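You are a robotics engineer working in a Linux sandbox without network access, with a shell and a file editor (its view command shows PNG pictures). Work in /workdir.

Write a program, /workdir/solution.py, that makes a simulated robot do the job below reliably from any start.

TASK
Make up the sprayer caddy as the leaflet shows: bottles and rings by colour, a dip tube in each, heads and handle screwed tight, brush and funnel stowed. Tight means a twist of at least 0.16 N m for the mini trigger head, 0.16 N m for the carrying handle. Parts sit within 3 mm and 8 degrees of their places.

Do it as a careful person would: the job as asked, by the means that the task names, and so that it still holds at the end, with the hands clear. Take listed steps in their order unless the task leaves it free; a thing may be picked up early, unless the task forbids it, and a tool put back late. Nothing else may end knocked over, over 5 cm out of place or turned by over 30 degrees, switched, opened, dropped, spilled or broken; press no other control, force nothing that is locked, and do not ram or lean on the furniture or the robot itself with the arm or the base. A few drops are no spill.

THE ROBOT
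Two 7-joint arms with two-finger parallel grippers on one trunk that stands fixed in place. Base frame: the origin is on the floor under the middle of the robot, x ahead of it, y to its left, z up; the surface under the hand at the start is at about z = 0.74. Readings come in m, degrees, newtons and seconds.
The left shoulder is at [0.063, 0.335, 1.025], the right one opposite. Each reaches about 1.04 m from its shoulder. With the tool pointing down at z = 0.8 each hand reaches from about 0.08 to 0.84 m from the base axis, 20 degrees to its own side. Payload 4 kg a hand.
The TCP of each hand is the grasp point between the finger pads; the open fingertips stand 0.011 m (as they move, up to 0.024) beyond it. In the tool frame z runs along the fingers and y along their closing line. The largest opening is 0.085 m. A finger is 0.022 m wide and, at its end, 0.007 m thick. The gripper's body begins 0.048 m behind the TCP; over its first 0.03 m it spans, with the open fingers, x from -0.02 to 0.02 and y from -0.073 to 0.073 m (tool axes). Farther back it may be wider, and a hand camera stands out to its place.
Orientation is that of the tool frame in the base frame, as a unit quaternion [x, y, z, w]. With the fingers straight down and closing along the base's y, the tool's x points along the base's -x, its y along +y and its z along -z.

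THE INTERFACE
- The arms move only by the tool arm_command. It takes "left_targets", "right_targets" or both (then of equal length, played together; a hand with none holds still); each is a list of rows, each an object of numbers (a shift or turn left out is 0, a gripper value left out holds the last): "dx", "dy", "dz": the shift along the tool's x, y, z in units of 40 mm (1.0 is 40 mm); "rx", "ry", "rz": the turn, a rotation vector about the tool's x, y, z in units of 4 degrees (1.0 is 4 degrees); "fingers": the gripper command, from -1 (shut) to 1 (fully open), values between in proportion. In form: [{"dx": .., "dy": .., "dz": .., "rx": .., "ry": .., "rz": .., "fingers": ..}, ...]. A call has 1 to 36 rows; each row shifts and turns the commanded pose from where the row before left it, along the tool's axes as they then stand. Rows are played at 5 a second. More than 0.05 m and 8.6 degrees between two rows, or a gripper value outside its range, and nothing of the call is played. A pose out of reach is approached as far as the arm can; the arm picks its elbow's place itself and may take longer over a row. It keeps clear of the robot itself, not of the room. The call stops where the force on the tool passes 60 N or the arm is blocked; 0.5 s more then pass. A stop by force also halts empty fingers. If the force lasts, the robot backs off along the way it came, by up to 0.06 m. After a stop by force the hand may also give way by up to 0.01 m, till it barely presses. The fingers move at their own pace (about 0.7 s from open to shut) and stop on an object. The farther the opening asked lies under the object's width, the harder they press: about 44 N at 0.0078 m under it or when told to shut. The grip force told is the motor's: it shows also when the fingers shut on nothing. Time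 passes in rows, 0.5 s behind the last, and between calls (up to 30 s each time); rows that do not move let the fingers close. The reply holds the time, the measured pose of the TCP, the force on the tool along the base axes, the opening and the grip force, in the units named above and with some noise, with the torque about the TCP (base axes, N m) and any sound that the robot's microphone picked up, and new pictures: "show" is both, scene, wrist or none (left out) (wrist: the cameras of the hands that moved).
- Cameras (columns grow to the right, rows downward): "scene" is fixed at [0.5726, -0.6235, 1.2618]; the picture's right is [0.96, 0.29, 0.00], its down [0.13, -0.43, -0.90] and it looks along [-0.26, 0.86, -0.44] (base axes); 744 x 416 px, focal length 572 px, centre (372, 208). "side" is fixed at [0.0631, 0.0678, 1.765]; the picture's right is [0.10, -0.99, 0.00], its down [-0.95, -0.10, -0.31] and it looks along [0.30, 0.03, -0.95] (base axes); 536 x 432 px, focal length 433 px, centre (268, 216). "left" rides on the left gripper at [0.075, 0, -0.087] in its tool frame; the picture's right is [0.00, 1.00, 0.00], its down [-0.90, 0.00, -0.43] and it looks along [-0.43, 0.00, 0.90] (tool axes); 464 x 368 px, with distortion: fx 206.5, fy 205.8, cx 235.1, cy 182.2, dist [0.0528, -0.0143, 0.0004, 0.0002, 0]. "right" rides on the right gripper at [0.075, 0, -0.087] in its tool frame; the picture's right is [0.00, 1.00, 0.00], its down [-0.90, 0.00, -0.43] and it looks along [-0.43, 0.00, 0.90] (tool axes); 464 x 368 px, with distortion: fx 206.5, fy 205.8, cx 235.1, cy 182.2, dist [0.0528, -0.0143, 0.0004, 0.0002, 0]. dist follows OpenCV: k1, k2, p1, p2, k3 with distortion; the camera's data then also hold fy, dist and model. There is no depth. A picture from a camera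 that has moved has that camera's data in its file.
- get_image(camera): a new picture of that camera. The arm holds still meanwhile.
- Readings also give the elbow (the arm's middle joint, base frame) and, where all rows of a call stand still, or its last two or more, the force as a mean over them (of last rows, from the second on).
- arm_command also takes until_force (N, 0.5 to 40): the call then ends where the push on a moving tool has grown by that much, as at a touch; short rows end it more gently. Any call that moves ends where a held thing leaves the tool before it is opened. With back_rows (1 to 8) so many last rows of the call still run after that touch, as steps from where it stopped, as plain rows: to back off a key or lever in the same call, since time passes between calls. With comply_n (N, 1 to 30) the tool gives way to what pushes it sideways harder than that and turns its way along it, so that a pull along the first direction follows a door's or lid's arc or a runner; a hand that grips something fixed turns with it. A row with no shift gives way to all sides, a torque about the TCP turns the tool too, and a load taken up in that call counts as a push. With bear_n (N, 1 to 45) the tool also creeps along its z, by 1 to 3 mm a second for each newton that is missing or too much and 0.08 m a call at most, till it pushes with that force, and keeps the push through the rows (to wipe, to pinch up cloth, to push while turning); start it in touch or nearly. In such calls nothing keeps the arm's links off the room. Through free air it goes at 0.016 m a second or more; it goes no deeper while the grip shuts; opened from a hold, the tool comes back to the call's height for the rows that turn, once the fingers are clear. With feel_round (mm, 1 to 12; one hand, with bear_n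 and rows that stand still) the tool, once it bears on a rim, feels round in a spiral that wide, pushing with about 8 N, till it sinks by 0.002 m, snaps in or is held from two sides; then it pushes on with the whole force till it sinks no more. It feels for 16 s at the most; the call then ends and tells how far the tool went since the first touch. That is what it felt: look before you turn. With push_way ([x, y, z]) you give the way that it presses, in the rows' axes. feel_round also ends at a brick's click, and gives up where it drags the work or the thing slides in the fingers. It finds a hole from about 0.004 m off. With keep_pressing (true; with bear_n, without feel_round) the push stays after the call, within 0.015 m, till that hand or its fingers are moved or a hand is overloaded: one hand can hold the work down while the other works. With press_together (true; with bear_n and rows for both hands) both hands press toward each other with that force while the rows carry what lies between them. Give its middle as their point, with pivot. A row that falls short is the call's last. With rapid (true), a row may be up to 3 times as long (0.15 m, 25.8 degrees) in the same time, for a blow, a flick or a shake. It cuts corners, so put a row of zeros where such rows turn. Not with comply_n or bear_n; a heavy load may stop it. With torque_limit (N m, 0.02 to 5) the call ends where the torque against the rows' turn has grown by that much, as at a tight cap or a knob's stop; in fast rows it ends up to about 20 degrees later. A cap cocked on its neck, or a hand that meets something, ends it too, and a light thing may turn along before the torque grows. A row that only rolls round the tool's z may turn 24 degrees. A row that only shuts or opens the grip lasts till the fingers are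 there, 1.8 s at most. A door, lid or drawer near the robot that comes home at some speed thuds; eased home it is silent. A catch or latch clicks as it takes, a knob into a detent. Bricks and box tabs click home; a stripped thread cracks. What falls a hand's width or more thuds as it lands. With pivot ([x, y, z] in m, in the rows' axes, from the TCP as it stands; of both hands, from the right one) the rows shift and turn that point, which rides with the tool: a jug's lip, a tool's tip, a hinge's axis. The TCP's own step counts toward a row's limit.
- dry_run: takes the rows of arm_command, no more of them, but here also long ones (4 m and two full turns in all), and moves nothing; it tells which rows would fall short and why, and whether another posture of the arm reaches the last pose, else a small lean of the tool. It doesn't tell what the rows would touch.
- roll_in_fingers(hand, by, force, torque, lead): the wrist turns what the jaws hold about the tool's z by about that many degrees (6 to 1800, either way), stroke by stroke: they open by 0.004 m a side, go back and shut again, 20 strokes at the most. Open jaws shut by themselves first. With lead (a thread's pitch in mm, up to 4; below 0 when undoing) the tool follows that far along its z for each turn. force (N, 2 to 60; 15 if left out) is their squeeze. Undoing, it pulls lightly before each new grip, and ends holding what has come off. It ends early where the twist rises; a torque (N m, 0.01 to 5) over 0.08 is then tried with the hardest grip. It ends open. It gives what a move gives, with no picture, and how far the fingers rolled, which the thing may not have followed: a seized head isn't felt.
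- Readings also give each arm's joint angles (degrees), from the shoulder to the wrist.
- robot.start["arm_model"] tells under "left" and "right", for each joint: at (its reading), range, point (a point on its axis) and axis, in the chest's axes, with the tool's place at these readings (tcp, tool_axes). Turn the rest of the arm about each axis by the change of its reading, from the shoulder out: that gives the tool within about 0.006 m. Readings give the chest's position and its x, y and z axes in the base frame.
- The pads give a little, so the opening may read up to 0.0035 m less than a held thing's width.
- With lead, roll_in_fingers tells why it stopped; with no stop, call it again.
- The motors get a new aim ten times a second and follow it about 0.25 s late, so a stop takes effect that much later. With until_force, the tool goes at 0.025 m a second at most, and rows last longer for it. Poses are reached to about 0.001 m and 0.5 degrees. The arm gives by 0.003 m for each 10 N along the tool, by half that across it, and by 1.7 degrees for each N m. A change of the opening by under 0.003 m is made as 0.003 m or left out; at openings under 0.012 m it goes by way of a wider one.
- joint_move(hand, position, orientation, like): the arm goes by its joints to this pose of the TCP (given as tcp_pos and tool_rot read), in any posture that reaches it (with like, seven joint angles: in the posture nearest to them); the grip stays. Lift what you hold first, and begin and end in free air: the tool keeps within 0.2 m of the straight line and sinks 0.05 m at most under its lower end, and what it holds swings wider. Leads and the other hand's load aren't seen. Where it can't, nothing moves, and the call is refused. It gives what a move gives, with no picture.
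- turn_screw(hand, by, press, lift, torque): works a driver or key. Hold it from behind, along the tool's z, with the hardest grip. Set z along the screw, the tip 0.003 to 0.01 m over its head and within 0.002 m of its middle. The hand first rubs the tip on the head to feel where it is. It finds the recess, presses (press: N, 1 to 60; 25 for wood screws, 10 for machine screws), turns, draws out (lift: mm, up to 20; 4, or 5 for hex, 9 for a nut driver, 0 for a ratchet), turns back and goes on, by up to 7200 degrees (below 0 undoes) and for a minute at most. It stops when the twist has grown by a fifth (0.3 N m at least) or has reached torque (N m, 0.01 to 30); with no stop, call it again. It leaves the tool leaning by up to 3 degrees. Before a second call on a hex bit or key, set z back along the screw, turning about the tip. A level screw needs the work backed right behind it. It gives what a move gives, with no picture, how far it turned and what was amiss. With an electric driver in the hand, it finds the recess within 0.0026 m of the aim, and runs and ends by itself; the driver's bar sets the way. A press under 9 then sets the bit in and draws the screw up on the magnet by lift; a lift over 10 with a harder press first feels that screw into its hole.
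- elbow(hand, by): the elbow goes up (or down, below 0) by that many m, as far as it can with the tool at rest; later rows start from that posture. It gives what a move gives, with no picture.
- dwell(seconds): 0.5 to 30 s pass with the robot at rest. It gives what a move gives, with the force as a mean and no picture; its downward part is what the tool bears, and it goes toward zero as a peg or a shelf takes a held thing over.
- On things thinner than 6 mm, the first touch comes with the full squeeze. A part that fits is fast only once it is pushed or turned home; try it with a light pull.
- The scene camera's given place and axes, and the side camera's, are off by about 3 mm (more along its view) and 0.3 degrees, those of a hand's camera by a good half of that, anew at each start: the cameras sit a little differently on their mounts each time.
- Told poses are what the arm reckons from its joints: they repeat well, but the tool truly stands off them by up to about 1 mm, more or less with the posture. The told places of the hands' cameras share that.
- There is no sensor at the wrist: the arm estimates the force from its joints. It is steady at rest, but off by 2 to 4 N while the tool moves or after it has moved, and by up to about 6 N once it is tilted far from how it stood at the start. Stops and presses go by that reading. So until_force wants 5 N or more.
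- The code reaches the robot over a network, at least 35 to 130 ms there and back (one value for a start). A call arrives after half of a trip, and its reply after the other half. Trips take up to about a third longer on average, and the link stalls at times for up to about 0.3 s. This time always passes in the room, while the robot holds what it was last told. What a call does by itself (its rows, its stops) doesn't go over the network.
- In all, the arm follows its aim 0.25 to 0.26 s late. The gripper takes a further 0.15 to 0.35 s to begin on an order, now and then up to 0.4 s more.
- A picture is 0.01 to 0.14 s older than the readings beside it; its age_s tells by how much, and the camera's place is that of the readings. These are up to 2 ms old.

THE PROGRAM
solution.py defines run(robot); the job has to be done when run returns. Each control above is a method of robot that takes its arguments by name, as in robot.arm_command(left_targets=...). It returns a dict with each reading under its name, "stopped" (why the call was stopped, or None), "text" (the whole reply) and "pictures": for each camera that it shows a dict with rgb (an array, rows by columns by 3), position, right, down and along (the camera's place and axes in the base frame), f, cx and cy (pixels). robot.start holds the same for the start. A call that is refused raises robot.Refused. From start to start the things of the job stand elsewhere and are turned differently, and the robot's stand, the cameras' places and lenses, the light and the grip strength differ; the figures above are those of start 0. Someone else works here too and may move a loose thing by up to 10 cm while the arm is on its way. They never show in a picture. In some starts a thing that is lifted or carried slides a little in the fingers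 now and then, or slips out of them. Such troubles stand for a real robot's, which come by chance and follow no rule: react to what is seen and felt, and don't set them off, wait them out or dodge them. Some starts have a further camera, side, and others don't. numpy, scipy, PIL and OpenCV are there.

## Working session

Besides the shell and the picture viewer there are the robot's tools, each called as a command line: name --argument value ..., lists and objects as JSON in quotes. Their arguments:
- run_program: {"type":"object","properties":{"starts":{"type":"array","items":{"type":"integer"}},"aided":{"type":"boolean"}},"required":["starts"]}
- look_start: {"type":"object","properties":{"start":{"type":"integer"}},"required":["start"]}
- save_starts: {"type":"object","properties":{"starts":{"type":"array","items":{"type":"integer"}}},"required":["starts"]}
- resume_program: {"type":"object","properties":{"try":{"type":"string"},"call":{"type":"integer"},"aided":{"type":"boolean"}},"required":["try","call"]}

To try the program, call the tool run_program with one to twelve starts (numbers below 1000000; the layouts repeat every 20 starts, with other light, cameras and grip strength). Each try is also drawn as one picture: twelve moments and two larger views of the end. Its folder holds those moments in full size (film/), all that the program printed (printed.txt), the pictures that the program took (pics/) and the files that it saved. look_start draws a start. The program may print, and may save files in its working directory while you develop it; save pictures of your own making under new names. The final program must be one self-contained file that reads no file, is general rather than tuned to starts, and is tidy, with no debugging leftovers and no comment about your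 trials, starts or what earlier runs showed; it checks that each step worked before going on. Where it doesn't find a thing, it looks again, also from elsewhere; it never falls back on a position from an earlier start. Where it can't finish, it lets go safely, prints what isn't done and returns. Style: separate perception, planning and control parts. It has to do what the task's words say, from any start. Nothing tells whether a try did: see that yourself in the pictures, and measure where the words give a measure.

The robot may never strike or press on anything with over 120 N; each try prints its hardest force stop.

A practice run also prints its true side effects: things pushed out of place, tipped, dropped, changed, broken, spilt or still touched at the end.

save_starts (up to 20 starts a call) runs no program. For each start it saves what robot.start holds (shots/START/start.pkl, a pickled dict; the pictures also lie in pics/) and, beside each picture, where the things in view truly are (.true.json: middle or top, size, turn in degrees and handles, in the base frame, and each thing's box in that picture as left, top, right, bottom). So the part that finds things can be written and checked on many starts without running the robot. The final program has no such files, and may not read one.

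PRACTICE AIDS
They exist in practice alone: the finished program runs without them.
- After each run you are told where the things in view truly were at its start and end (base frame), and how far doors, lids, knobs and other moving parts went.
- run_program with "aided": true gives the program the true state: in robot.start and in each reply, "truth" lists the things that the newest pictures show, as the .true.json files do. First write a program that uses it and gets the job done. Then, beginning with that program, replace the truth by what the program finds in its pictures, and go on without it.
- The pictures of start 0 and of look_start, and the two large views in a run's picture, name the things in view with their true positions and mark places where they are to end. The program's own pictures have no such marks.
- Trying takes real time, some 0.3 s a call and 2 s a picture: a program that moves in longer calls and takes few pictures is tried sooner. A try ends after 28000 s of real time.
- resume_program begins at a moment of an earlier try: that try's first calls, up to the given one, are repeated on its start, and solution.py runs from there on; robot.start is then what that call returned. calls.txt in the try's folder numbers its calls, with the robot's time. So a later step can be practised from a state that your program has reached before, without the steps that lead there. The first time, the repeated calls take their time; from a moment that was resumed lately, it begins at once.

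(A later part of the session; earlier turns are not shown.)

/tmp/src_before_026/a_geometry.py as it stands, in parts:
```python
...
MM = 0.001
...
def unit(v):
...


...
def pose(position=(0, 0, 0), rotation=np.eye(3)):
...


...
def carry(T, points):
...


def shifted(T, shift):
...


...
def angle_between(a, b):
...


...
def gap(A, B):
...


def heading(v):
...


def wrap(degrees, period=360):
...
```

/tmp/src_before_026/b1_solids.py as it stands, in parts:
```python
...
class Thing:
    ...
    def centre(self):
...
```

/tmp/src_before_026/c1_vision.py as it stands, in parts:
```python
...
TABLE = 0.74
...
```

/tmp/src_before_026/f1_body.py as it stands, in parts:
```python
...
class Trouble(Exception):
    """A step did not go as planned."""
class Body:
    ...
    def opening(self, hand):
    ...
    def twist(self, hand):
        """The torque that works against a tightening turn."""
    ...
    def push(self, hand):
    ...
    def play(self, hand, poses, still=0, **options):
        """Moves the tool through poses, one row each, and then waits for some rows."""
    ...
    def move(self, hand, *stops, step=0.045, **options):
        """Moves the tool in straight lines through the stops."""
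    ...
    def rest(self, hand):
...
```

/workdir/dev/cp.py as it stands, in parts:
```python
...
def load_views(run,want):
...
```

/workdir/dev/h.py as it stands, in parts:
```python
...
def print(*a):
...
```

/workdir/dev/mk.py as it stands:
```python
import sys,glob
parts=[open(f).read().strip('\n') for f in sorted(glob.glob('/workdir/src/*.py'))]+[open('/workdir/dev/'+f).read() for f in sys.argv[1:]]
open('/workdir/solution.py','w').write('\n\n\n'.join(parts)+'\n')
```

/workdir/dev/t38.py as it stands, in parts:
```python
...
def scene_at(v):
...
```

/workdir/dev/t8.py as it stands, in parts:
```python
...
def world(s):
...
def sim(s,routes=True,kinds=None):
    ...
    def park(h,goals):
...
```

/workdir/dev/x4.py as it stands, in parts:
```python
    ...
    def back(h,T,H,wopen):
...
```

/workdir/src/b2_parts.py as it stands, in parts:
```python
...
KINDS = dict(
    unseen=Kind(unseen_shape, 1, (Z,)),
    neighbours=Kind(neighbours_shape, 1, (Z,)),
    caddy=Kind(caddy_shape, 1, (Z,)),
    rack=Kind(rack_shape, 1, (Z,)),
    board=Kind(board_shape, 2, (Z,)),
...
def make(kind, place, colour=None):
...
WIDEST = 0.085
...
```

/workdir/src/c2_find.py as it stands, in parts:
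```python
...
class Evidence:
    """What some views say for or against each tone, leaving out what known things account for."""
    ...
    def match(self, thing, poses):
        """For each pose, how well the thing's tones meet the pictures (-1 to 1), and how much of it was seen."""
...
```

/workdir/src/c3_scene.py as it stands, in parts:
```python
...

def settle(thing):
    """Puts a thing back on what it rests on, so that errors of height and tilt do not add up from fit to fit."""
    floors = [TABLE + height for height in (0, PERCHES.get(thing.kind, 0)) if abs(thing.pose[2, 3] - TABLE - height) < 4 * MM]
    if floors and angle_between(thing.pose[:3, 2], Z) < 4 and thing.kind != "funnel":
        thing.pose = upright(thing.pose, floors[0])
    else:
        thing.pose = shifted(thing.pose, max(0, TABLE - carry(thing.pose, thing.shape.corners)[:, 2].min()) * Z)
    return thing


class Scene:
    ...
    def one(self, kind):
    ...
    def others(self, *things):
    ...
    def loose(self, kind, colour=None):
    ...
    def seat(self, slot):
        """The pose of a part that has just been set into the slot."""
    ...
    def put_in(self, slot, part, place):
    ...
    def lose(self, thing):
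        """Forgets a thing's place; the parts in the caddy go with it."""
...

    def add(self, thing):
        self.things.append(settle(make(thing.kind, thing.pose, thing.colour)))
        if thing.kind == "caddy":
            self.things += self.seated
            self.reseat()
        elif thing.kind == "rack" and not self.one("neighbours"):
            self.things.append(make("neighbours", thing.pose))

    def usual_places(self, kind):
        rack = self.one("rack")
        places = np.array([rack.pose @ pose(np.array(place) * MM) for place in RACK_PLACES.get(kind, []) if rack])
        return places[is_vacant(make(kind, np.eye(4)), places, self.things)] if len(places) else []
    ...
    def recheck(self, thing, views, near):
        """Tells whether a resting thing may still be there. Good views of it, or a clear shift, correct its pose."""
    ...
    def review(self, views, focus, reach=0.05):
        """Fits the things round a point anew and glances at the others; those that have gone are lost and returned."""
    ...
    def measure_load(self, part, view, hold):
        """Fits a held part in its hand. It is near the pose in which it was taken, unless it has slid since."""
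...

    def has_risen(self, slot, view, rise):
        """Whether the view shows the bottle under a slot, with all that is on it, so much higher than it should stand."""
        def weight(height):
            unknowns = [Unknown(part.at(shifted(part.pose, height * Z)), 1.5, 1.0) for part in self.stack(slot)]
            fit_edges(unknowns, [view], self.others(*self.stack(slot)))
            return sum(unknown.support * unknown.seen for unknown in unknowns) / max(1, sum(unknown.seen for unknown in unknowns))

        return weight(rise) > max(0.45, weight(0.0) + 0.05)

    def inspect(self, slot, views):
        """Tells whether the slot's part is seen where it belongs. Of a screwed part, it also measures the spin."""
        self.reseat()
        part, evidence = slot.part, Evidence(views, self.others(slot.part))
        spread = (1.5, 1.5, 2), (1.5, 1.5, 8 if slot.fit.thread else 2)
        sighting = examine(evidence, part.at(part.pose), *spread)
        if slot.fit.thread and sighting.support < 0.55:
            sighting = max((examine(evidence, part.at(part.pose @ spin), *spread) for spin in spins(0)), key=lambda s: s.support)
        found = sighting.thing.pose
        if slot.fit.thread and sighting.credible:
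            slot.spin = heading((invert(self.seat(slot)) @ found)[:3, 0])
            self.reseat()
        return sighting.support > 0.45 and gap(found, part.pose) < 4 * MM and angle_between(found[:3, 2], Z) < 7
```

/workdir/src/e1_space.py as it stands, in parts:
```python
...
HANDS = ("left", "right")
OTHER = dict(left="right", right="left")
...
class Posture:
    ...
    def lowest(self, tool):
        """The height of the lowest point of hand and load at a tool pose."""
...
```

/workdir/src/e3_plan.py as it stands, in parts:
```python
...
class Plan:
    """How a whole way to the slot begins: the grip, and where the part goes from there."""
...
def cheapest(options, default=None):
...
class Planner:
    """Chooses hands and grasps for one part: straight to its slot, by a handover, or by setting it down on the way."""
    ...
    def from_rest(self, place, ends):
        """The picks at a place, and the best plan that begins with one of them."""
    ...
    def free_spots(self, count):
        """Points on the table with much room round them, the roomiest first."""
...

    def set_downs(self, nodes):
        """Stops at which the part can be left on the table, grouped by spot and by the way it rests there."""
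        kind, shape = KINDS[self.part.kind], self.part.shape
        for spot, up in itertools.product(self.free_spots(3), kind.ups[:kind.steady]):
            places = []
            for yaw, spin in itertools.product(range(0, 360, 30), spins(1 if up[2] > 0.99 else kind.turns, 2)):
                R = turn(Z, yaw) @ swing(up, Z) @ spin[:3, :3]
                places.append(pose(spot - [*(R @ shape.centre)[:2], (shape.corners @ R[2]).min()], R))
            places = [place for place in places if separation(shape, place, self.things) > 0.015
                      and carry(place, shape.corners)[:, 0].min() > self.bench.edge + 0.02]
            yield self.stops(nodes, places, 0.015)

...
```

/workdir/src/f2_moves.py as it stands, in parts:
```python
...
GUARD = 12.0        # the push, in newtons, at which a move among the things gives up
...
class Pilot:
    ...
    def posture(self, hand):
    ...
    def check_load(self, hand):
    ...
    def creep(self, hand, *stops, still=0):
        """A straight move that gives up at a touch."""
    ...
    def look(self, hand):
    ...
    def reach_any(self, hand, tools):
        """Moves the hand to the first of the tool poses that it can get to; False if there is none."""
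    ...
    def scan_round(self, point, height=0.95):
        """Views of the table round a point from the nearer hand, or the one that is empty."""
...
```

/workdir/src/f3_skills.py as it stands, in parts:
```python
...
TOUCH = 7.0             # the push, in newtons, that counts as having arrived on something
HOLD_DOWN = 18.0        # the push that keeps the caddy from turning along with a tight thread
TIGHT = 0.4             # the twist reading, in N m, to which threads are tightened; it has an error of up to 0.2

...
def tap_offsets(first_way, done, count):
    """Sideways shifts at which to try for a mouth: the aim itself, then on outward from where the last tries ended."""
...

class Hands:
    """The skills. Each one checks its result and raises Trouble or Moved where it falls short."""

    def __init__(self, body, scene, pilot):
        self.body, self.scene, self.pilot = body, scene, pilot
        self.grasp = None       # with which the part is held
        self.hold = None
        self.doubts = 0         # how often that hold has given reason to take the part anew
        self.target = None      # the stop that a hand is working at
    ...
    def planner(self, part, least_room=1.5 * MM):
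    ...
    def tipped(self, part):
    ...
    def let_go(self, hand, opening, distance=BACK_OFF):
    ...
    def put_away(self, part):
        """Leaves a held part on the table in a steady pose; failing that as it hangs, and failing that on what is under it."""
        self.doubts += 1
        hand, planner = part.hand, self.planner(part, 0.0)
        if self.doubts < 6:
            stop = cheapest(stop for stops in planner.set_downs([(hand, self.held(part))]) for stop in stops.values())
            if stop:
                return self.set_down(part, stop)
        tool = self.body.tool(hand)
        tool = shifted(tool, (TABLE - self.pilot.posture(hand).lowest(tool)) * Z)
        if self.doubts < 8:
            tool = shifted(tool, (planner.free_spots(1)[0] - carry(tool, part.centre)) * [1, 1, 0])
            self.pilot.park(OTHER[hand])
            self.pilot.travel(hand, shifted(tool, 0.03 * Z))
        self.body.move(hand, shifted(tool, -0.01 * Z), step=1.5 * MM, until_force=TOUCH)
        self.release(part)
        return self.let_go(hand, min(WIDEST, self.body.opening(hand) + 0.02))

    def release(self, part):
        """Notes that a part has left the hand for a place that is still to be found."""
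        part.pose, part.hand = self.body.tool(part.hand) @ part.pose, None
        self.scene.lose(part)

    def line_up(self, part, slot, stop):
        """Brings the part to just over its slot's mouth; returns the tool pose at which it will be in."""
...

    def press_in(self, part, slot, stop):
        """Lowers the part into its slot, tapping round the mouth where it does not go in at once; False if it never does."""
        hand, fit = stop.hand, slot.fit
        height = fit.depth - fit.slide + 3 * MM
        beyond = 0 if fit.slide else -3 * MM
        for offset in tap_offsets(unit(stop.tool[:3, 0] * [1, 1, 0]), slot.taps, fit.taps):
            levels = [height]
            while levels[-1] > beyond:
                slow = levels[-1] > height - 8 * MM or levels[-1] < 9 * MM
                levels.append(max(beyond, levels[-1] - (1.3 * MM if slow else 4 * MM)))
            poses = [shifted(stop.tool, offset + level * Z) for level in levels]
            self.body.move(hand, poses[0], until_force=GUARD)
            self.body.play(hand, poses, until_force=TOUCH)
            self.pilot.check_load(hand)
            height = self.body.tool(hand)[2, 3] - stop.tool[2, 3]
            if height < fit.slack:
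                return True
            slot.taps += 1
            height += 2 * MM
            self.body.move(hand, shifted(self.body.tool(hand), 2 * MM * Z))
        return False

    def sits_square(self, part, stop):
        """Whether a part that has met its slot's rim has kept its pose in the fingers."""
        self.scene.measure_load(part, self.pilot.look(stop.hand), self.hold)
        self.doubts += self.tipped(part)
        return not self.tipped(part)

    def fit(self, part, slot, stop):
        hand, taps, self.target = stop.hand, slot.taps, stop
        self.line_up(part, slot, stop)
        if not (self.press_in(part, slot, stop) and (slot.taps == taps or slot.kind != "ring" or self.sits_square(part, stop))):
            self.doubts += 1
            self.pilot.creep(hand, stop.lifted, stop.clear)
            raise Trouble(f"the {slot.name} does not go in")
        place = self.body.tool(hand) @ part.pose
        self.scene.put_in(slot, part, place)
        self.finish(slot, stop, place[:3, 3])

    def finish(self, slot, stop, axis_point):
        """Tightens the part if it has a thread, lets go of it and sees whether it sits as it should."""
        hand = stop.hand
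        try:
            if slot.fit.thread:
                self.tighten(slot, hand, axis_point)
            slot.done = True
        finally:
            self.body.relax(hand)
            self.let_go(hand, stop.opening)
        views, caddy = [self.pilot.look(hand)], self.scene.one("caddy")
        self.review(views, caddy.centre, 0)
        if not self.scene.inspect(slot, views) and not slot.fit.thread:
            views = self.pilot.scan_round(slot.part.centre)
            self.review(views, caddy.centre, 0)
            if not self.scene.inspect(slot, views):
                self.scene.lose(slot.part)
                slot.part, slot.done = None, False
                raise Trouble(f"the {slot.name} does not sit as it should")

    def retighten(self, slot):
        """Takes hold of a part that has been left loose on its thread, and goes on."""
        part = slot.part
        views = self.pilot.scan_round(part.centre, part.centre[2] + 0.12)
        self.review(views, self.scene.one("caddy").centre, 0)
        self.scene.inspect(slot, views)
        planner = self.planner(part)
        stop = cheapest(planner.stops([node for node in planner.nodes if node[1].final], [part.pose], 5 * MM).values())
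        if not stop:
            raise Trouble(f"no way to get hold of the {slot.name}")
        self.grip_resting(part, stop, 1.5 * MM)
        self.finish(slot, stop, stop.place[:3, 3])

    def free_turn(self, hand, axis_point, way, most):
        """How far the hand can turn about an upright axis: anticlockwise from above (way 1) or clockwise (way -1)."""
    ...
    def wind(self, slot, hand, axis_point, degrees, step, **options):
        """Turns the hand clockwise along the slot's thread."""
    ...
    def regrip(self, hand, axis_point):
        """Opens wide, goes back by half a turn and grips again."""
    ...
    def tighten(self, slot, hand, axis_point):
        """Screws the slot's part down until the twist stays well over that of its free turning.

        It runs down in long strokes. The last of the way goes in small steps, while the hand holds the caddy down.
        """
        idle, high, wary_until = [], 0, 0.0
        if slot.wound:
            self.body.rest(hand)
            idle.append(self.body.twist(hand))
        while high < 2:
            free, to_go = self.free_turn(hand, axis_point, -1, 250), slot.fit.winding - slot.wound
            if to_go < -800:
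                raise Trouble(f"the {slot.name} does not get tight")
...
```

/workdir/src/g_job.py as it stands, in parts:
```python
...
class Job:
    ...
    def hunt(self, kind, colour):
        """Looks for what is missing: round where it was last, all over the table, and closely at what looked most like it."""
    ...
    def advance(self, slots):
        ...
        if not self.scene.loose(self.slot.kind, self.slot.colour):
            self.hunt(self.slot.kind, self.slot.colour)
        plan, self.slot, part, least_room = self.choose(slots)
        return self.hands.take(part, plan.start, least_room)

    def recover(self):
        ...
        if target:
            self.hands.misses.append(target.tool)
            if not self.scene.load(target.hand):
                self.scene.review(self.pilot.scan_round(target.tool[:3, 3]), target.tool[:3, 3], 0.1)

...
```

View /workdir/v/m.png

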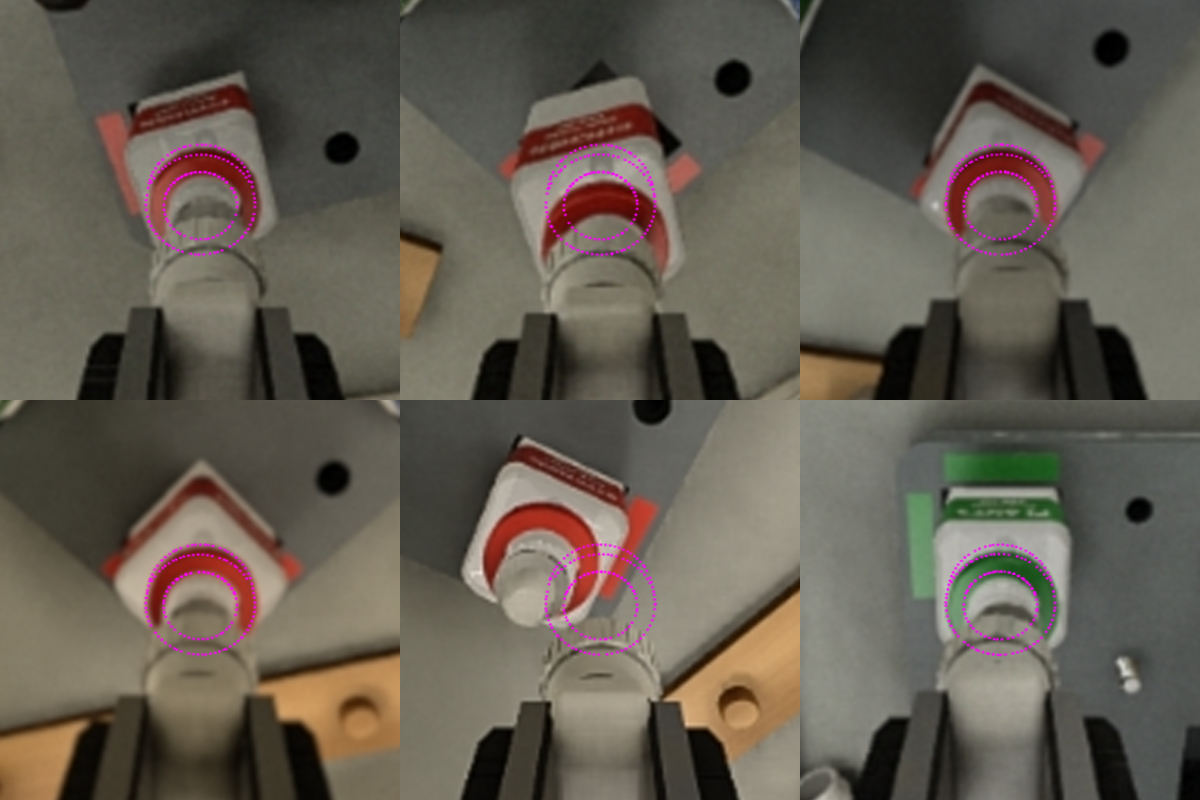

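```bash
cd /workdir; cat dev/tights.py; python3 dev/tights.py 025 9 | cut -c1-210 | head -50
```

```text
import re,sys,glob
import numpy as np
for f in sorted(glob.glob(f'/workdir/runs/{sys.argv[1]}*/log.txt')):
    W=[];pend=None;hand='';last=None
    for l in open(f):
        if ' FIT ' in l: W=[]; hand=re.search(r' (left|right) tilt',l).group(1)[0]; pocket=l.split('FIT ')[1].split()[3] if 'pocket' in l else ''
        m=re.search(r'wind ([\d.]+) twist (\S+) w(\S+)',l)
        if m: W.append(tuple(map(float,m.groups())))
        if ' tight ' in l:
            kind=l.split(' tight ')[1].split()[0]; whole=720 if kind=='head' else 1080
            idle=np.median([w[1] for w in W if w[0]<whole-58]); E=[w for w in W if w[0]>whole-35][-int(sys.argv[2]) if len(sys.argv)>2 else -14:]
            pend=f"{f.split('/')[3][9:]}{hand} {kind[:2]}{pocket[:1]} i{idle:.2f} "+' '.join(f"{w[0]-whole:.0f}:{(w[1]-idle)*100:.0f}"+(f"/{(w[2]-W[0][2])*1e4:.0f}" if w[2]-W[0][2]>.00015 else '') for w in E)
        if pend and 'recheck caddy' in l:
            m=re.search(r'caddy (\w+) m\S+ s(\S+) d\[(.*?)\] r\[(.*?)\]( truth-est \[(.*?)\])?',l); print(pend,'=> r',m.group(4).split()[2],'s',m.group(2),(m.group(6) or '').split()[:2] if float(m.group(2))<.5 else ''); pend=None
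0r heg i0.05 -6:31 -2:6 2:-1 6:16 10:34 14:21 18:6 28:42/5 32:45/5 => r -0.2 s 0.80 
0l hey i-0.09 -6:2 -2:10 2:15 6:13 10:14 14:21 17:18 27:48 30:53/5 => r 0. s 0.75 
0l heb i-0.13 -2:15 2:10 6:15 10:9 14:17 18:19 27:38/5 31:45/5 34:54/5 => r -0.4 s 0.91 
0r ha i0.12 -30:1 -20:4 -10:23 -7:39 -2:37 0:90/5 => r -0.2 s 0.78 
1l heg i0.16 -30:5 -20:-5 -10:15/3 -7:25/3 -3:30/8 1:35/16 5:46/24 8:62/27 => r -0.4 s 0.81 
1l her i0.15 13:16 17:31/3 21:22/3 25:28/3 29:41/8 33:39/11 36:37/19 41:42/27 45:48/35 => r -3.1 s 0.79 
1l heb i0.17 -30:14 -20:-5 -10:21 -7:24/3 -3:55/3 1:59/8 => r -0.1 s 0.73 
1l hey i0.24 -30:-18 -20:-3 -10:-4/3 -7:31/3 -3:21/11 1:37/19 5:43/24 9:61/32 => r -0.6 s 0.75 
1l ha i0.25 -30:9 -20:8 -10:13 -6:19 -2:24 1:29 5:71/16 => r -1.2 s 0.66 
2r heg i-0.08 -30:-2 -20:6 -11:-5 -7:27 -3:40/4 1:46/7 4:74/12 => r -0.1 s 0.73 
2l hey i0.10 6:28 10:18/4 14:12/4 17:8/4 27:30/4 31:44/7 35:35/7 39:57/12 42:53/19 => r -2.2 s 0.77 
2l her i0.09 -30:-3 -20:2 -11:25/4 -7:33/4 -3:45/4 1:33/4 5:47/4 9:57/7 => r -5.7 s 0.80 
2l heb i0.08 -30:-15 -20:9 -10:16 -6:14/4 -3:39/4 1:46/7 5:62/12 => r -1. s 0.76 
2l ha i0.04 -31:-1 -21:9 -11:18 -7:12 -3:24 0:24 3:92/12 => r -1.5 s 0.77 
3l heg i-0.01 10:18 14:19 18:28 21:22/4 25:29/4 29:25/4 33:39/4 37:45/4 41:56/9 => r -0.8 s 0.83 
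3r hey i-0.06 2:-4 5:-1 10:3 14:6 17:9 27:27/4 31:31/4 35:41/9 39:50/12 => r -0.4 s 0.69 
3r her i0.00 6:2 10:0 14:8 18:18/4 27:34/4 31:34/9 35:40/9 39:55/12 43:44/16 => r -4.1 s 0.70 
3l heb i0.07 -30:13 -20:12 -10:15 -7:17/4 -3:33/4 1:42/4 5:51/9 => r -0.5 s 0.68 
3r ha i-0.04 -30:-6 -20:8 -11:17 -7:24 -3:27 1:59 4:95/16 => r -2.8 s 0.80 
4l heg i0.11 10:10 14:16 18:21/6 21:25/6 26:38/6 29:50/6 33:40/8 37:59/13 41:55/13 => r -2.7 s 0.87 
4l hey i0.15 -30:4 -20:4 -10:0 -6:20/6 -3:52/6 1:41/8 => r -0.6 s 0.81 
4l her i0.16 -6:-14 -2:-9 2:4 6:14 9:-4 13:27 17:0/6 27:57/6 31:45/8 => r -0.2 s 0.82 
4l heb i0.13 6:9 10:21 14:32/6 17:10/6 27:34/6 31:33/8 35:39/13 39:46/16 43:64/24 => r -0. s 0.87 
4l ha i0.26 -30:-10 -20:-3 -10:-1 -6:8 -3:29 1:39/6 5:52/21 8:67/34 => r -3.3 s 0.77 
5l heg i0.17 9:17 13:13 17:15/3 27:24/9 30:38/12 34:45/15 39:37/21 42:48/27 46:54/33 => r -2.1 s 0.87 
5r hey i0.15 2:6 6:3 10:19 14:38 18:34/3 22:42/3 26:37/3 29:44/9 34:51/12 => r -0.1 s 0.82 
5l her i0.13 -10:15 -7:29/3 -3:43/3 1:35/3 5:40/3 9:52/9 13:39/9 16:57/15 20:57/21 => r 0. s 0.38 ['15.5', '11.7']
5l heb i0.10 6:7 10:7 14:15/3 18:23/3 22:27/3 25:31/3 34:37/12 38:49/21 42:51/24 => r -1.1 s 0.87 
5l ha i0.06 -30:0 -21:5 -11:13 -7:12 -3:23 0:44/3 4:77/15 => r -1.9 s 0.76 
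6l heg i0.00 -30:-2 -20:-15 -11:1 -7:13 -3:39/3 1:51/3 5:74/3 => r -0.4 s 0.79 
6r hey i0.13 6:15 10:13 14:9 18:13 27:27/3 31:29/3 35:36/3 39:57/6 43:50/13 => r -2.8 s 0.73 
6l her i-0.06 -30:-7 -20:-2 -11:12 -7:33/3 -3:45/3 1:43/6 => r -0.4 s 0.71 
6l heb i-0.01 -2:6 2:6 6:15 10:16/3 14:7/3 17:23/3 21:19/3 31:43/9 35:48/9 => r -0.2 s 0.67 
6r ha i0.08 -30:3 -20:9 -10:25 -6:25 -2:26 1:49/3 4:83/13 => r -3.2 s 0.66 
7r heg i-0.02 -2:1 2:5 6:10 9:18/4 14:21/4 18:33/4 21:31/4 25:48/4 29:45/7 => r -0. s 0.81 
7l hey i0.11 57:9 68:9 78:5 88:6 98:2 108:3 117:28/4 121:44/4 124:63/7 => r -0.4 s 0.80 
7l her i0.07 -30:14 -20:10 -11:19 -7:31 -3:40/4 1:62/4 5:60/4 => r -3.8 s 0.73 
7l heb i0.13 6:11 10:14/4 14:13/4 18:22/4 22:23/4 26:26/4 29:29/7 33:43/12 37:54/16 => r -1.2 s 0.81 
7l ha i0.12 -30:2 -20:8 -11:24 -7:29 -3:29 1:41/4 4:79/16 => r -2.2 s 0.79 
8l heg i0.00 -30:-2 -20:-3 -10:7 -7:26 -2:49/5 1:65/5 => r -0.1 s 0.79 
8l hey i-0.01 2:-4 6:11 10:4 14:21 18:22 21:34 25:33/5 29:50/5 33:41/5 => r -0.2 s 0.73 
8l heb i0.05 13:10 17:22/5 21:16/5 31:35/5 34:35/5 39:35/5 43:33/5 46:48/10 51:53/13 => r 0. s 0.26 ['7.3', '16.4']
8l ha i0.03 -30:-2 -20:2 -11:23 -7:26 -3:17 1:60/5 4:87/16 => r -4. s 0.74 
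9r heg i0.22 6:3 10:-2 14:8 18:9 27:38/6 31:32/6 35:39/6 39:55/9 43:43/17 => r -1.6 s 0.84 
9l her i0.09 14:13 18:13/6 27:31/6 31:25/6 35:39/6 39:38/9 43:30/14 47:43/17 51:45/17 => r -11. s 0.54 
9r hey i0.23 268:2 278:7 288:-4 298:-18 308:-4 318:1 327:30/6 331:57/6 334:62/6 => r -0.2 s 0.76 
9l ha i0.04 -30:11 -20:7 -10:9 -6:28 -2:40 1:53 4:102/14 => r -2. s 0.64 
```

```bash
cd /workdir; python3 - <<'EOF'
def sub(f,a,b,n=1):
    s=open(f).read(); assert s.count(a)>=1,(f,a); 
    if n==1: assert s.count(a)==1,(f,a,s.count(a))
    open(f,'w').write(s.replace(a,b))
def between(f,a,b,new):
    s=open(f).read(); i=s.index(a); j=s.index(b,i) if b else len(s); open(f,'w').write(s[:i]+new+s[j:])
between('src/c3_scene.py','    def has_risen(','    def inspect(','''    def has_risen(self, slot, view, rise):
        """Whether the view shows the ring under a slot so much higher than it should sit."""
        ring, evidence = self.slot("ring", slot.pocket).part, Evidence([view], self.others(*self.resting))
        low, high = (evidence.match(ring, shifted(ring.pose, height * Z)[None])[0][0] for height in (0, rise))
        return high > low

''')
sub('src/c3_scene.py','''            self.things.append(make("neighbours", thing.pose))
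''','''            self.things.append(make("neighbours", thing.pose))
        for slot in self.slots if self.one("caddy") else ():
            if slot.fit.thread and slot.kind == thing.kind and not slot.part and is_at(thing.pose, self.seat(slot), 7 * MM):
                self.put_in(slot, self.things[-1], thing.pose)
''')
sub('src/c3_scene.py','''        return sighting.support > 0.45 and gap(found, part.pose) < 4 * MM and angle_between(found[:3, 2], Z) < 7''','''        return sighting.support > 0.45 and is_at(found, part.pose, 4 * MM)''')
sub('src/c3_scene.py','''def settle(thing):''','''def is_at(T, seat, tolerance):
    return gap(T, seat) < tolerance and angle_between(T[:3, 2], Z) < 7


def settle(thing):''')
sub('src/c3_scene.py','''    def add(self, thing):
''','''    def vacate(self, slot):
        """Notes that the slot's part is not where it was put."""
        self.lose(slot.part)
        slot.part, slot.done = None, False

    def add(self, thing):
        """Takes in a thing that has been found. One that stands on a thread of its kind may have caught, so it stays there."""
''')
f='src/f3_skills.py'
sub(f,'TIGHT = 0.4             # the twist reading, in N m, to which threads are tightened; it has an error of up to 0.2','TIGHT = 0.35            # the twist, in N m, to which threads are tightened: what is asked, plus the readings\' error')
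sub(f,'''class Hands:''','''def is_tight(twists):
    """Whether the last twists, counted from that of free turning, show a tight thread in spite of their noise."""
    return sum(twists[-3:]) > 3 * TIGHT or sum(twists[-1:]) > TIGHT + 0.4


class Hands:''')
between(f,'        tool = self.body.tool(hand)\n        tool = shifted(tool, (TABLE','    def release(','''        tool = self.body.tool(hand)
        tool = shifted(tool, (TABLE - self.pilot.posture(hand).lowest(tool)) * Z)
        if self.doubts < 8:
            self.pilot.park(OTHER[hand])
            self.pilot.reach_any(hand, [shifted(tool, (spot - carry(tool, part.centre)) * [1, 1, 0] + 0.03 * Z)
                                        for spot in planner.free_spots(10)])
        drop = self.body.tool(hand)[2, 3] - tool[2, 3] + 0.01
        self.body.move(hand, shifted(self.body.tool(hand), -drop * Z), step=3 * MM, until_force=TOUCH)
        self.release(part)
        return self.let_go(hand, min(WIDEST, self.body.opening(hand) + 0.02))

''')
between(f,'    def press_in(','    def finish(','''    def press_in(self, part, slot, stop):
        """Lowers the part into its slot, tapping round the mouth where it does not go in at once; False if it never does."""
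        hand, fit = stop.hand, slot.fit
        height = fit.depth - fit.slide + 3 * MM
        beyond = 0 if fit.slide else -8 * MM if fit.thread else -3 * MM
        for offset in tap_offsets(unit(stop.tool[:3, 0] * [1, 1, 0]), self.hold.taps, fit.taps):
            levels = [height]
            while levels[-1] > beyond:
                slow = levels[-1] > height - 8 * MM or levels[-1] < 9 * MM
                levels.append(max(beyond, levels[-1] - (1.3 * MM if slow else 4 * MM)))
            poses = [shifted(stop.tool, offset + level * Z) for level in levels]
            self.body.move(hand, poses[0], until_force=GUARD)
            self.body.play(hand, poses, until_force=TOUCH)
            self.pilot.check_load(hand)
            height = self.body.tool(hand)[2, 3] - stop.tool[2, 3]
            if height < fit.slack:
                return height > -6 * MM
            self.hold.taps += 1
            height += 2 * MM
            self.body.move(hand, shifted(self.body.tool(hand), 2 * MM * Z))
        return slot.kind == "head" and self.has_caught(slot, hand)

    def has_caught(self, slot, hand):
        """Tries a head that seems to stand on the rim with a short pull. If the bottle comes along, both are set back."""
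        low = shifted(self.body.tool(hand), -2 * MM * Z)
        self.pilot.creep(hand, shifted(low, 0.022 * Z))
        caught = self.scene.has_risen(slot, self.pilot.look(hand), 0.022)
        if caught:
            self.body.move(hand, shifted(low, -3 * MM * Z), step=1.3 * MM, until_force=TOUCH)
        return caught

    def sits_square(self, part, stop):
        """Whether a part that has met its slot's rim has kept its pose in the fingers."""
        self.scene.measure_load(part, self.pilot.look(stop.hand), self.hold)
        self.doubts += self.tipped(part)
        return not self.tipped(part)

    def fit(self, part, slot, stop):
        hand, taps, self.target = stop.hand, self.hold.taps, stop
        self.line_up(part, slot, stop)
        went_in = self.press_in(part, slot, stop)
        if not went_in or (slot.kind == "ring" and self.hold.taps > taps and not self.sits_square(part, stop)):
            self.doubts += 1
            self.pilot.creep(hand, stop.lifted, stop.clear)
            raise Trouble(f"the {slot.name} does not go in")
        place = self.body.tool(hand) @ part.pose
        self.scene.put_in(slot, part, place)
        self.finish(slot, stop, place[:3, 3])

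''')
between(f,'        views, caddy = [self.pilot.look(hand)]','        planner = self.planner(part)\n        stop = cheapest','''        views = [self.pilot.look(hand)]
        self.review(views, self.scene.one("caddy").centre, 0)
        if not self.scene.inspect(slot, views) and not slot.fit.thread:
            self.make_sure_of(slot)

    def make_sure_of(self, slot):
        """Looks at the slot's part from several sides, and gives it up for lost if it is not where it belongs."""
        views = self.pilot.scan_round(slot.part.centre, max(0.95, slot.part.centre[2] + 0.12))
        self.review(views, self.scene.one("caddy").centre, 0)
        if not self.scene.inspect(slot, views):
            self.scene.vacate(slot)
            raise Trouble(f"the {slot.name} does not sit as it should")

    def retighten(self, slot):
        """Takes hold of a part that has been left loose on its thread, and goes on."""
        part = slot.part
        self.make_sure_of(slot)
''')
between(f,'        idle, high, wary_until',None,'''        idle, twists, width, wary_until = [], [], None, 0.0
        if slot.wound:
            self.body.rest(hand)
            idle.append(self.body.twist(hand))
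        while not is_tight(twists):
            free, to_go = self.free_turn(hand, axis_point, -1, 250), slot.fit.winding - slot.wound
            if to_go < -800:
                raise Trouble(f"the {slot.name} does not get tight")
            if free < 20:
                self.regrip(hand, axis_point)
                twists = []
            elif to_go > 65 and slot.wound >= wary_until:
                self.wind(slot, hand, axis_point, min(free, to_go - 60, 250 if idle else 40), 7.5, bear_n=12, torque_limit=0.35)
                stopped = bool(self.body.readings["stopped"])
                idle += [self.body.twist(hand)] * (not idle or not stopped)
                wary_until = slot.wound + 60 * stopped
            else:
                if self.body.push(hand) < HOLD_DOWN - 7:
                    self.body.play(hand, [], still=4, bear_n=HOLD_DOWN)
                near = sum(twists[-1:]) > TIGHT / 2 or -50 < wrap(to_go) < 15
                self.wind(slot, hand, axis_point, 4 if near else 10, 4, bear_n=HOLD_DOWN)
                pried_open = self.body.opening(hand) > (width or WIDEST) + 0.15 * MM
                twists.append(self.body.twist(hand) - np.median(idle) + 0.1 * pried_open)
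            width = width or self.body.opening(hand)
''')
f='src/g_job.py'
sub(f,'''            self.hunt(self.slot.kind, self.slot.colour)
        plan,''','''            self.hunt(self.slot.kind, self.slot.colour)
            self.slot.failures += 2 * (not self.scene.loose(self.slot.kind, self.slot.colour))
        plan,''')
sub(f,'''            self.hands.misses.append(target.tool)
''','''            self.hands.misses.append(target.tool)
            self.hands.doubts += 0.5 * (not target.in_slot)
''')
EOF
cd dev; cat > t42.py <<'EOF'
from t38 import *
import re
for s,ids in ((4,[85]),(5,[113,112,109]),(8,[117,124,125,131,116,110]),(9,[214,239]),(1,[137,139,140]),(2,[124,125,126])):
    for i,v in load_views(f'025_start{s}',ids).items():
        sc=scene_at(v); c=sc.one('caddy'); P=c.pose.copy(); r=sc.recheck(c,[v],True); print(s,i,r,(c.pose[:2,3]-P[:2,3])*1000,heading(c.pose[:3,0])-heading(P[:3,0]))
EOF
python3 t42.py
```

```text
4 85 True [0. 0.] 0.0
5 109 True [-1.012  0.249] 0.14598753662494346
5 112 True [-0.33   0.292] -0.043540344087389826
5 113 False [0. 0.] 0.0
8 110 True [-0.183  0.013] -0.052649532601748206
8 116 True [-0.229  0.296] -0.030044279594108048
8 117 False [0. 0.] 0.0
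8 124 False [0. 0.] 0.0
8 125 False [0. 0.] 0.0
8 131 False [0. 0.] 0.0
9 214 True [14.124 10.326] -11.07194408387545
9 239 True [0. 0.] 0.0
1 137 True [ 2.549 -0.235] -0.04326005996972526
1 139 True [ 0.174 -0.586] -0.011291463384750955
1 140 True [ 0.535 -1.466] -1.1822574410866906
2 124 True [-0.233  0.23 ] -0.05167847954257354
2 125 True [-0.22   0.359] -0.02377124873433445
2 126 True [ 1.662 -0.185] -1.4910026357246693
```

```bash
cd /workdir/dev; grep -h "inspect h" ../runs/025*/log.txt | awk '{print $5,$(NF>0?0:0)}' | grep False | cut -c1-200; (timeout 560 python3 t8.py "range(0,10)" handle,funnel,brush > /tmp/a.txt 2>&1 & timeout 560 python3 t8.py "range(10,20)" handle,funnel,brush > /tmp/b.txt 2>&1; wait); cat /tmp/a.txt /tmp/b.txt | cut -c1-220
```

```text
head 1083s c646 u78  inspect head at the red pocket False m-0.53 s0.46 d[ 5.3 -2.3  0.4] r[ -0.9  -2.6 -20.3] truth-est [4.2 2.4 0.1] tilt 0 v113 ov131
head 1213s c737 u74  inspect head at the blue pocket False m-0.05 s0.73 d[3.2 3.7 1.7] r[ 0.1 -0.2 -0. ]  v117 ov137
head 1359s c835 u83  inspect head at the red pocket False m-0.79 s0.32 d[ 1.1 -1.3 -0.9] r[ -1.1   1.  -14.1]  v137 ov148
head 1371s c847 u86  inspect head at the red pocket False m-0.78 s0.33 d[ 0.9 -1.2 -1. ] r[ -1.    1.1 -13.4]  v140 ov149
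head 1385s c859 u88  inspect head at the red pocket False m-0.79 s0.34 d[ 1.5 -0.9  0.6] r[ -0.3   0.9 -14.3]  v143 ov150
head 1397s c871 u90  inspect head at the red pocket False m-0.78 s0.32 d[ 1.6 -0.4  0.9] r[  0.7   0.9 -14.5]  v146 ov151
0 | handle 1.6l3°w14>r t2 | funnel 0.7l0°w5=0°w5 t2 | brush 0.3l0°w15=0°w15 t3 [7, 3]
1 | handle 4.3l6°w14_DOWN[0.42 0.47]-0_r30°w14>l t5 | funnel 0.6l0°w5=0°w5 t1 | brush 0.5l15°w15=15°w15 t3 [7, 5]
2 | handle 3.7l17°w14_DOWN[0.5  0.27]-0_r30°w14>l t6 | funnel 0.7r3°w5=0°w5 t2 | brush 0.3l0°w15=0°w15 t2 [10, 4]
3 | handle 2.1l29°w14>rs t1 | funnel 2.0r37°w44>l=0°w5 t4 | brush 0.3l0°w15=0°w15 t3 [8, 4]
4 | handle 2.4l6°w14_DOWN[0.46 0.4 ]1_l0°w16 t2 | funnel 0.6l1°w5=0°w5 t1 | brush 0.3l0°w15=0°w15 t4 [8, 0]
5 | handle 1.5l15°w14>r t1 | funnel 0.7r0°w5=0°w5 t2 | brush 0.4l0°w15=0°w15 t3 [8, 2]
6 | handle 1.4l4°w14>r t1 | funnel 0.6r0°w5=0°w5 t2 | brush 0.3r0°w15=0°w15 t3 [7, 2]
7 | handle 3.8l17°w14_DOWN[0.42 0.27]-0_r15°w14>l t5 | funnel 0.7l0°w5=0°w5 t1 | brush 0.4l0°w15=0°w15 t2 [8, 4]
8 | handle 1.5l3°w14>rs t1 | funnel 0.7r4°w5=0°w5 t1 | brush 0.3r0°w15=0°w15 t3 [8, 1]
9 | handle 1.5l15°w14>r t1 | funnel 0.7l0°w5=0°w5 t2 | brush 0.4r0°w15=0°w15 t3 [9, 2]
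10 | handle 1.7l5°w14>rs t2 | funnel 0.7r4°w5=0°w5 t2 | brush 0.4l0°w15=0°w15 t2 [7, 3]
11 | handle 1.7l3°w14>rs t1 | funnel 0.6r2°w5=0°w5 t1 | brush 0.4l0°w15=0°w15 t2 [8, 2]
12 | handle 1.4l5°w14>r t1 | funnel 0.8l0°w5=0°w5 t2 | brush 0.4r0°w15=0°w15 t3 [9, 2]
13 | handle 1.4l6°w14>r t1 | funnel 0.7r1°w5=0°w5 t2 | brush 0.3r0°w15=0°w15 t4 [8, 1]
14 | handle 1.4l5°w14>rs t1 | funnel 0.6r0°w5=0°w5 t1 | brush 0.4l0°w15=0°w15 t2 [8, 2]
15 | handle 1.7l15°w14>r t1 | funnel 0.6r0°w5=0°w5 t2 | brush 0.3r0°w15=0°w15 t3 [7, 2]
16 | handle 4.3l17°w14LOST t3 | funnel 0.6l1°w5=0°w5 t2 | brush 0.3l0°w15=0°w15 t2 [3, 2]
17 | handle 1.7r29°w14>l t1 | funnel 0.6r3°w5=0°w5 t1 | brush 0.4l0°w15=0°w15 t2 [8, 3]
18 | handle 1.6l23°w14>rs t1 | funnel 0.7r0°w5=0°w5 t1 | brush 0.4l0°w15=0°w15 t3 [7, 3]
19 | handle 2.6l5°w14_DOWN[0.46 0.41]1_l0°w16 t3 | funnel 1.9r18°w44>l=0°w5 t3 | brush 0.3l0°w15=0°w15 t3 [9, 3]
```

```bash
cd /workdir/dev; python3 - <<'EOF'
s=open('/workdir/src/f3_skills.py').read()
s=s.replace("if not self.scene.inspect(slot, views) and not slot.fit.thread:","if not self.scene.inspect(slot, views):")
open('/workdir/src/f3_skills.py','w').write(s)
EOF
cat > t43.py <<'EOF'
from t8 import *
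import t8
def detour(self, starts, ends):
    best = Plan()
    nodes = sorted(starts, key=lambda node: starts[node].cost)[:12]
    print('detour',len(nodes),[(n[0],round(e.cost,2)) for n,e in ends.items()],np.array(self.free_spots(3))[:,:2].round(2).tolist())
    for stops in self.set_downs(nodes):
        first = cheapest((Plan(starts[node].cost + stop.cost + self.SET_DOWN_COST, starts[node], stop) for node, stop in stops.items()), Plan())
        print('  ',len(stops),first.cost,first.step and (first.step.place[:3,3],first.step.place[:3,2]))
        if first.cost < best.cost - 0.6:
            st,pl=self.from_rest(first.step.place, ends); print('     ',len(st),{h:sum(n[0]==h for n in st) for h in HANDS},pl.cost)
            first.cost += pl.cost
            best = cheapest([best, first])
    return best
Planner.detour=detour
sim(16,kinds=['handle']); yw,things,arms=world(16); print(yw,[(t.name,t.centre.round(2)) for t in things if t.kind in('caddy','handle','leaflet','rack','board')])
EOF
python3 t43.py
```

```text
detour 12 [('left', np.float64(0.0)), ('left', np.float64(0.0))] [[0.46, 0.41], [0.54, 0.44], [0.61, 0.43]]
   0 inf None
   12 1.905786354640425 (array([0.535, 0.41 , 0.76 ]), array([-0.997,  0.   , -0.08 ]))
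      28 {'left': 24, 'right': 4} 2.4027475964285214
   0 inf None
   12 1.9075328299039198 (array([0.61, 0.44, 0.76]), array([-0.997,  0.   , -0.08 ]))
      32 {'left': 32, 'right': 0} inf
   0 inf None
   12 1.9061660601137032 (array([0.685, 0.425, 0.76 ]), array([-0.997,  0.   , -0.08 ]))
      20 {'left': 20, 'right': 0} inf
detour 1 [('left', np.float64(0.0)), ('left', np.float64(0.0))] [[0.46, 0.41], [0.54, 0.44], [0.61, 0.43]]
   0 inf None
   1 1.8502780163639485 (array([0.46 , 0.335, 0.76 ]), array([ 0.   ,  0.997, -0.08 ]))
      28 {'left': 28, 'right': 0} inf
   0 inf None
   1 1.8376335313879506 (array([0.535, 0.365, 0.76 ]), array([ 0.   ,  0.997, -0.08 ]))
      34 {'left': 34, 'right': 0} inf
   0 inf None
   1 1.8123327384761778 (array([0.573, 0.36 , 0.76 ]), array([ 0.498,  0.863, -0.08 ]))
      26 {'left': 26, 'right': 0} inf
16 | handle 4.3l17°w14LOST t4 [1, 0]
Bench(wall=np.float64(0.5860000000000002), edge=0.33) [('caddy', array([0.56, 0.22, 0.77])), ('leaflet', array([0.81, 0.11, 0.88])), ('rack', array([ 0.55, -0.1 ,  0.79])), ('board', array([0.45, 0.02, 0.75])), ('handle', array([0.78, 0.47, 0.75]))]
```

```bash
cd /workdir; python3 - <<'EOF'
def sub(f,a,b,n=1):
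    s=open(f).read(); assert s.count(a)>=1,(f,a); 
    if n==1: assert s.count(a)==1,(f,a,s.count(a))
    open(f,'w').write(s.replace(a,b))
f='src/e3_plan.py'
sub(f,'''    def set_downs(self, nodes):
        """Stops at which the part can be left on the table, grouped by spot and by the way it rests there."""
        kind, shape = KINDS[self.part.kind], self.part.shape
        for spot, up in itertools.product(self.free_spots(3), kind.ups[:kind.steady]):
            places = []
            for yaw, spin in itertools.product(range(0, 360, 30), spins''','''    def set_downs(self, nodes, spots=3, sector=360):
        """Stops at which the part can be left on the table, grouped by spot, way of resting and sector of its heading."""
        kind, shape = KINDS[self.part.kind], self.part.shape
        for spot, up, first in itertools.product(self.free_spots(spots), kind.ups[:kind.steady], range(0, 360, sector)):
            places = []
            for yaw, spin in itertools.product(range(first, first + sector, 30), spins''')
sub(f,'''        best = Plan()
        nodes = sorted(starts, key=lambda node: starts[node].cost)[:12]
        for stops in self.set_downs(nodes):
            first = cheapest((Plan(starts[node].cost + stop.cost + self.SET_DOWN_COST, starts[node], stop)
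                              for node, stop in stops.items()), Plan())
            if first.cost < best.cost - 0.6:
                first.cost += self.from_rest(first.step.place, ends)[1].cost
                best = cheapest([best, first])
        return best
''','''        def by_way_of(stops, rival):
            first = cheapest((Plan(starts[node].cost + stop.cost + self.SET_DOWN_COST, starts[node], stop)
                              for node, stop in stops.items()), Plan())
            if first.cost >= rival.cost - 0.6:
                return rival
            first.cost += self.from_rest(first.step.place, ends)[1].cost
            return cheapest([rival, first])

        best = Plan()
        nodes = sorted(starts, key=lambda node: starts[node].cost)[:12]
        for stops in self.set_downs(nodes):
            best = by_way_of(stops, best)
        for stops in self.set_downs(nodes, 6, 60):
            if best.start:
                break
            best = by_way_of(stops, best)
        return best
''')
EOF
cd dev;  (timeout 570 python3 t8.py "[16,10,11,12,13]" > /tmp/a.txt 2>&1 & timeout 570 python3 t8.py "[14,15,17,18,19]" > /tmp/b.txt 2>&1; wait); cat /tmp/a.txt /tmp/b.txt | sed 's/| bottle.*| head/| head/' | cut -c1-320; grep -c "NO\|LOST" /tmp/a.txt /tmp/b.txt
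```

```text
16 | head 0.1r1°w18 1.8r8°w27>l 1.6r7°w27>l 2.3r15°w27>l t4 | handle 4.5l17°w14_DOWN[0.42 0.47]-0_r30°w14>l t7 | funnel 0.6l1°w5=0°w5 t1 | brush 0.5l15°w15=15°w15 t3 [43, 15]
10 | head 1.7l14°w27>r 0.2r1°w18 4.5l33°w46_DOWN[0.47 0.34]-0_l6°w27>r 5.1l9°w46_DOWN[0.48 0.31]-0_r16°w27>l t15 | handle 1.8l25°w14>rs t1 | funnel 0.7r4°w5=0°w5 t2 | brush 0.4l0°w15=0°w15 t3 [44, 18]
11 | head 1.9r12°w27>l 1.9r8°w27>l 2.1r15°w50>l 0.1l0°w18 t4 | handle 1.6l3°w14>rs t1 | funnel 0.6r2°w5=0°w5 t2 | brush 0.4l0°w15=0°w15 t3 [46, 8]
12 | head 1.9r18°w27>l 2.0r7°w50>l 0.0l0°w18 4.5l2°w46_DOWN[0.62 0.26]-0_l6°w27>r t7 | handle 1.4l5°w14>r t1 | funnel 0.8l0°w5=0°w5 t2 | brush 0.4r0°w15=0°w15 t3 [47, 10]
13 | head 0.2r0°w18 2.1r6°w50>l 2.2r24°w27>l 4.7r10°w46_DOWN[0.47 0.27]-0_l6°w27>r t7 | handle 1.5l6°w14>r t1 | funnel 0.7r1°w5=0°w5 t2 | brush 0.3r0°w15=0°w15 t4 [51, 8]
14 | head 2.2r14°w50>l 1.8r15°w27>l 0.0r0°w18 1.9r3°w27>l t4 | handle 1.5l5°w14>rs t1 | funnel 0.6r0°w5=0°w5 t1 | brush 0.4l0°w15=0°w15 t2 [46, 12]
15 | head 2.0l7°w50>r 2.3r12°w50>l 1.6l1°w27>r 1.9r16°w27>l t5 | handle 1.6l15°w14>r t1 | funnel 0.6r0°w5=0°w5 t2 | brush 0.3r0°w15=0°w15 t3 [46, 11]
17 | head 1.8l8°w27>r 0.1l0°w18 1.7r8°w27>l 4.5r22°w50_DOWN[0.46 0.33]1_l0°w18 t6 | handle 1.7r29°w14>l t1 | funnel 0.6r3°w5=0°w5 t1 | brush 0.4l0°w15=0°w15 t2 [47, 11]
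18 | head 1.8r8°w27>l 1.7r5°w27>l NOPLAN(0,4) 4.8l2°w46_DOWN[0.42 0.25]-0_r6°w27>l t9 | handle 1.5l23°w14>rs t2 | funnel 0.7r0°w5=0°w5 t2 | brush 0.4l0°w15=0°w15 t4 [42, 14]
19 | head 0.1r0°w18 0.1l0°w18 1.7r5°w27>l 0.1l1°w18 t2 | handle 2.8l5°w14_DOWN[0.46 0.41]1_l0°w16 t4 | funnel 1.9r18°w44>l=0°w5 t4 | brush 0.3l0°w15=0°w15 t3 [40, 12]
/tmp/a.txt:0
/tmp/b.txt:1
```

```bash
cd /workdir; cat dev/cfg.py; python3 dev/mk.py h.py; python3 -m pyflakes solution.py 2>/dev/null | head; python3 -c "import ast;ast.parse(open('solution.py').read())"; df -h /workdir | tail -1; du -sh runs
```

```text
RESUME=None; MAXT=30
ONLY=lambda x: True
/dev/vda        252G  3.8G   78G   5% /
2.1G	runs
```

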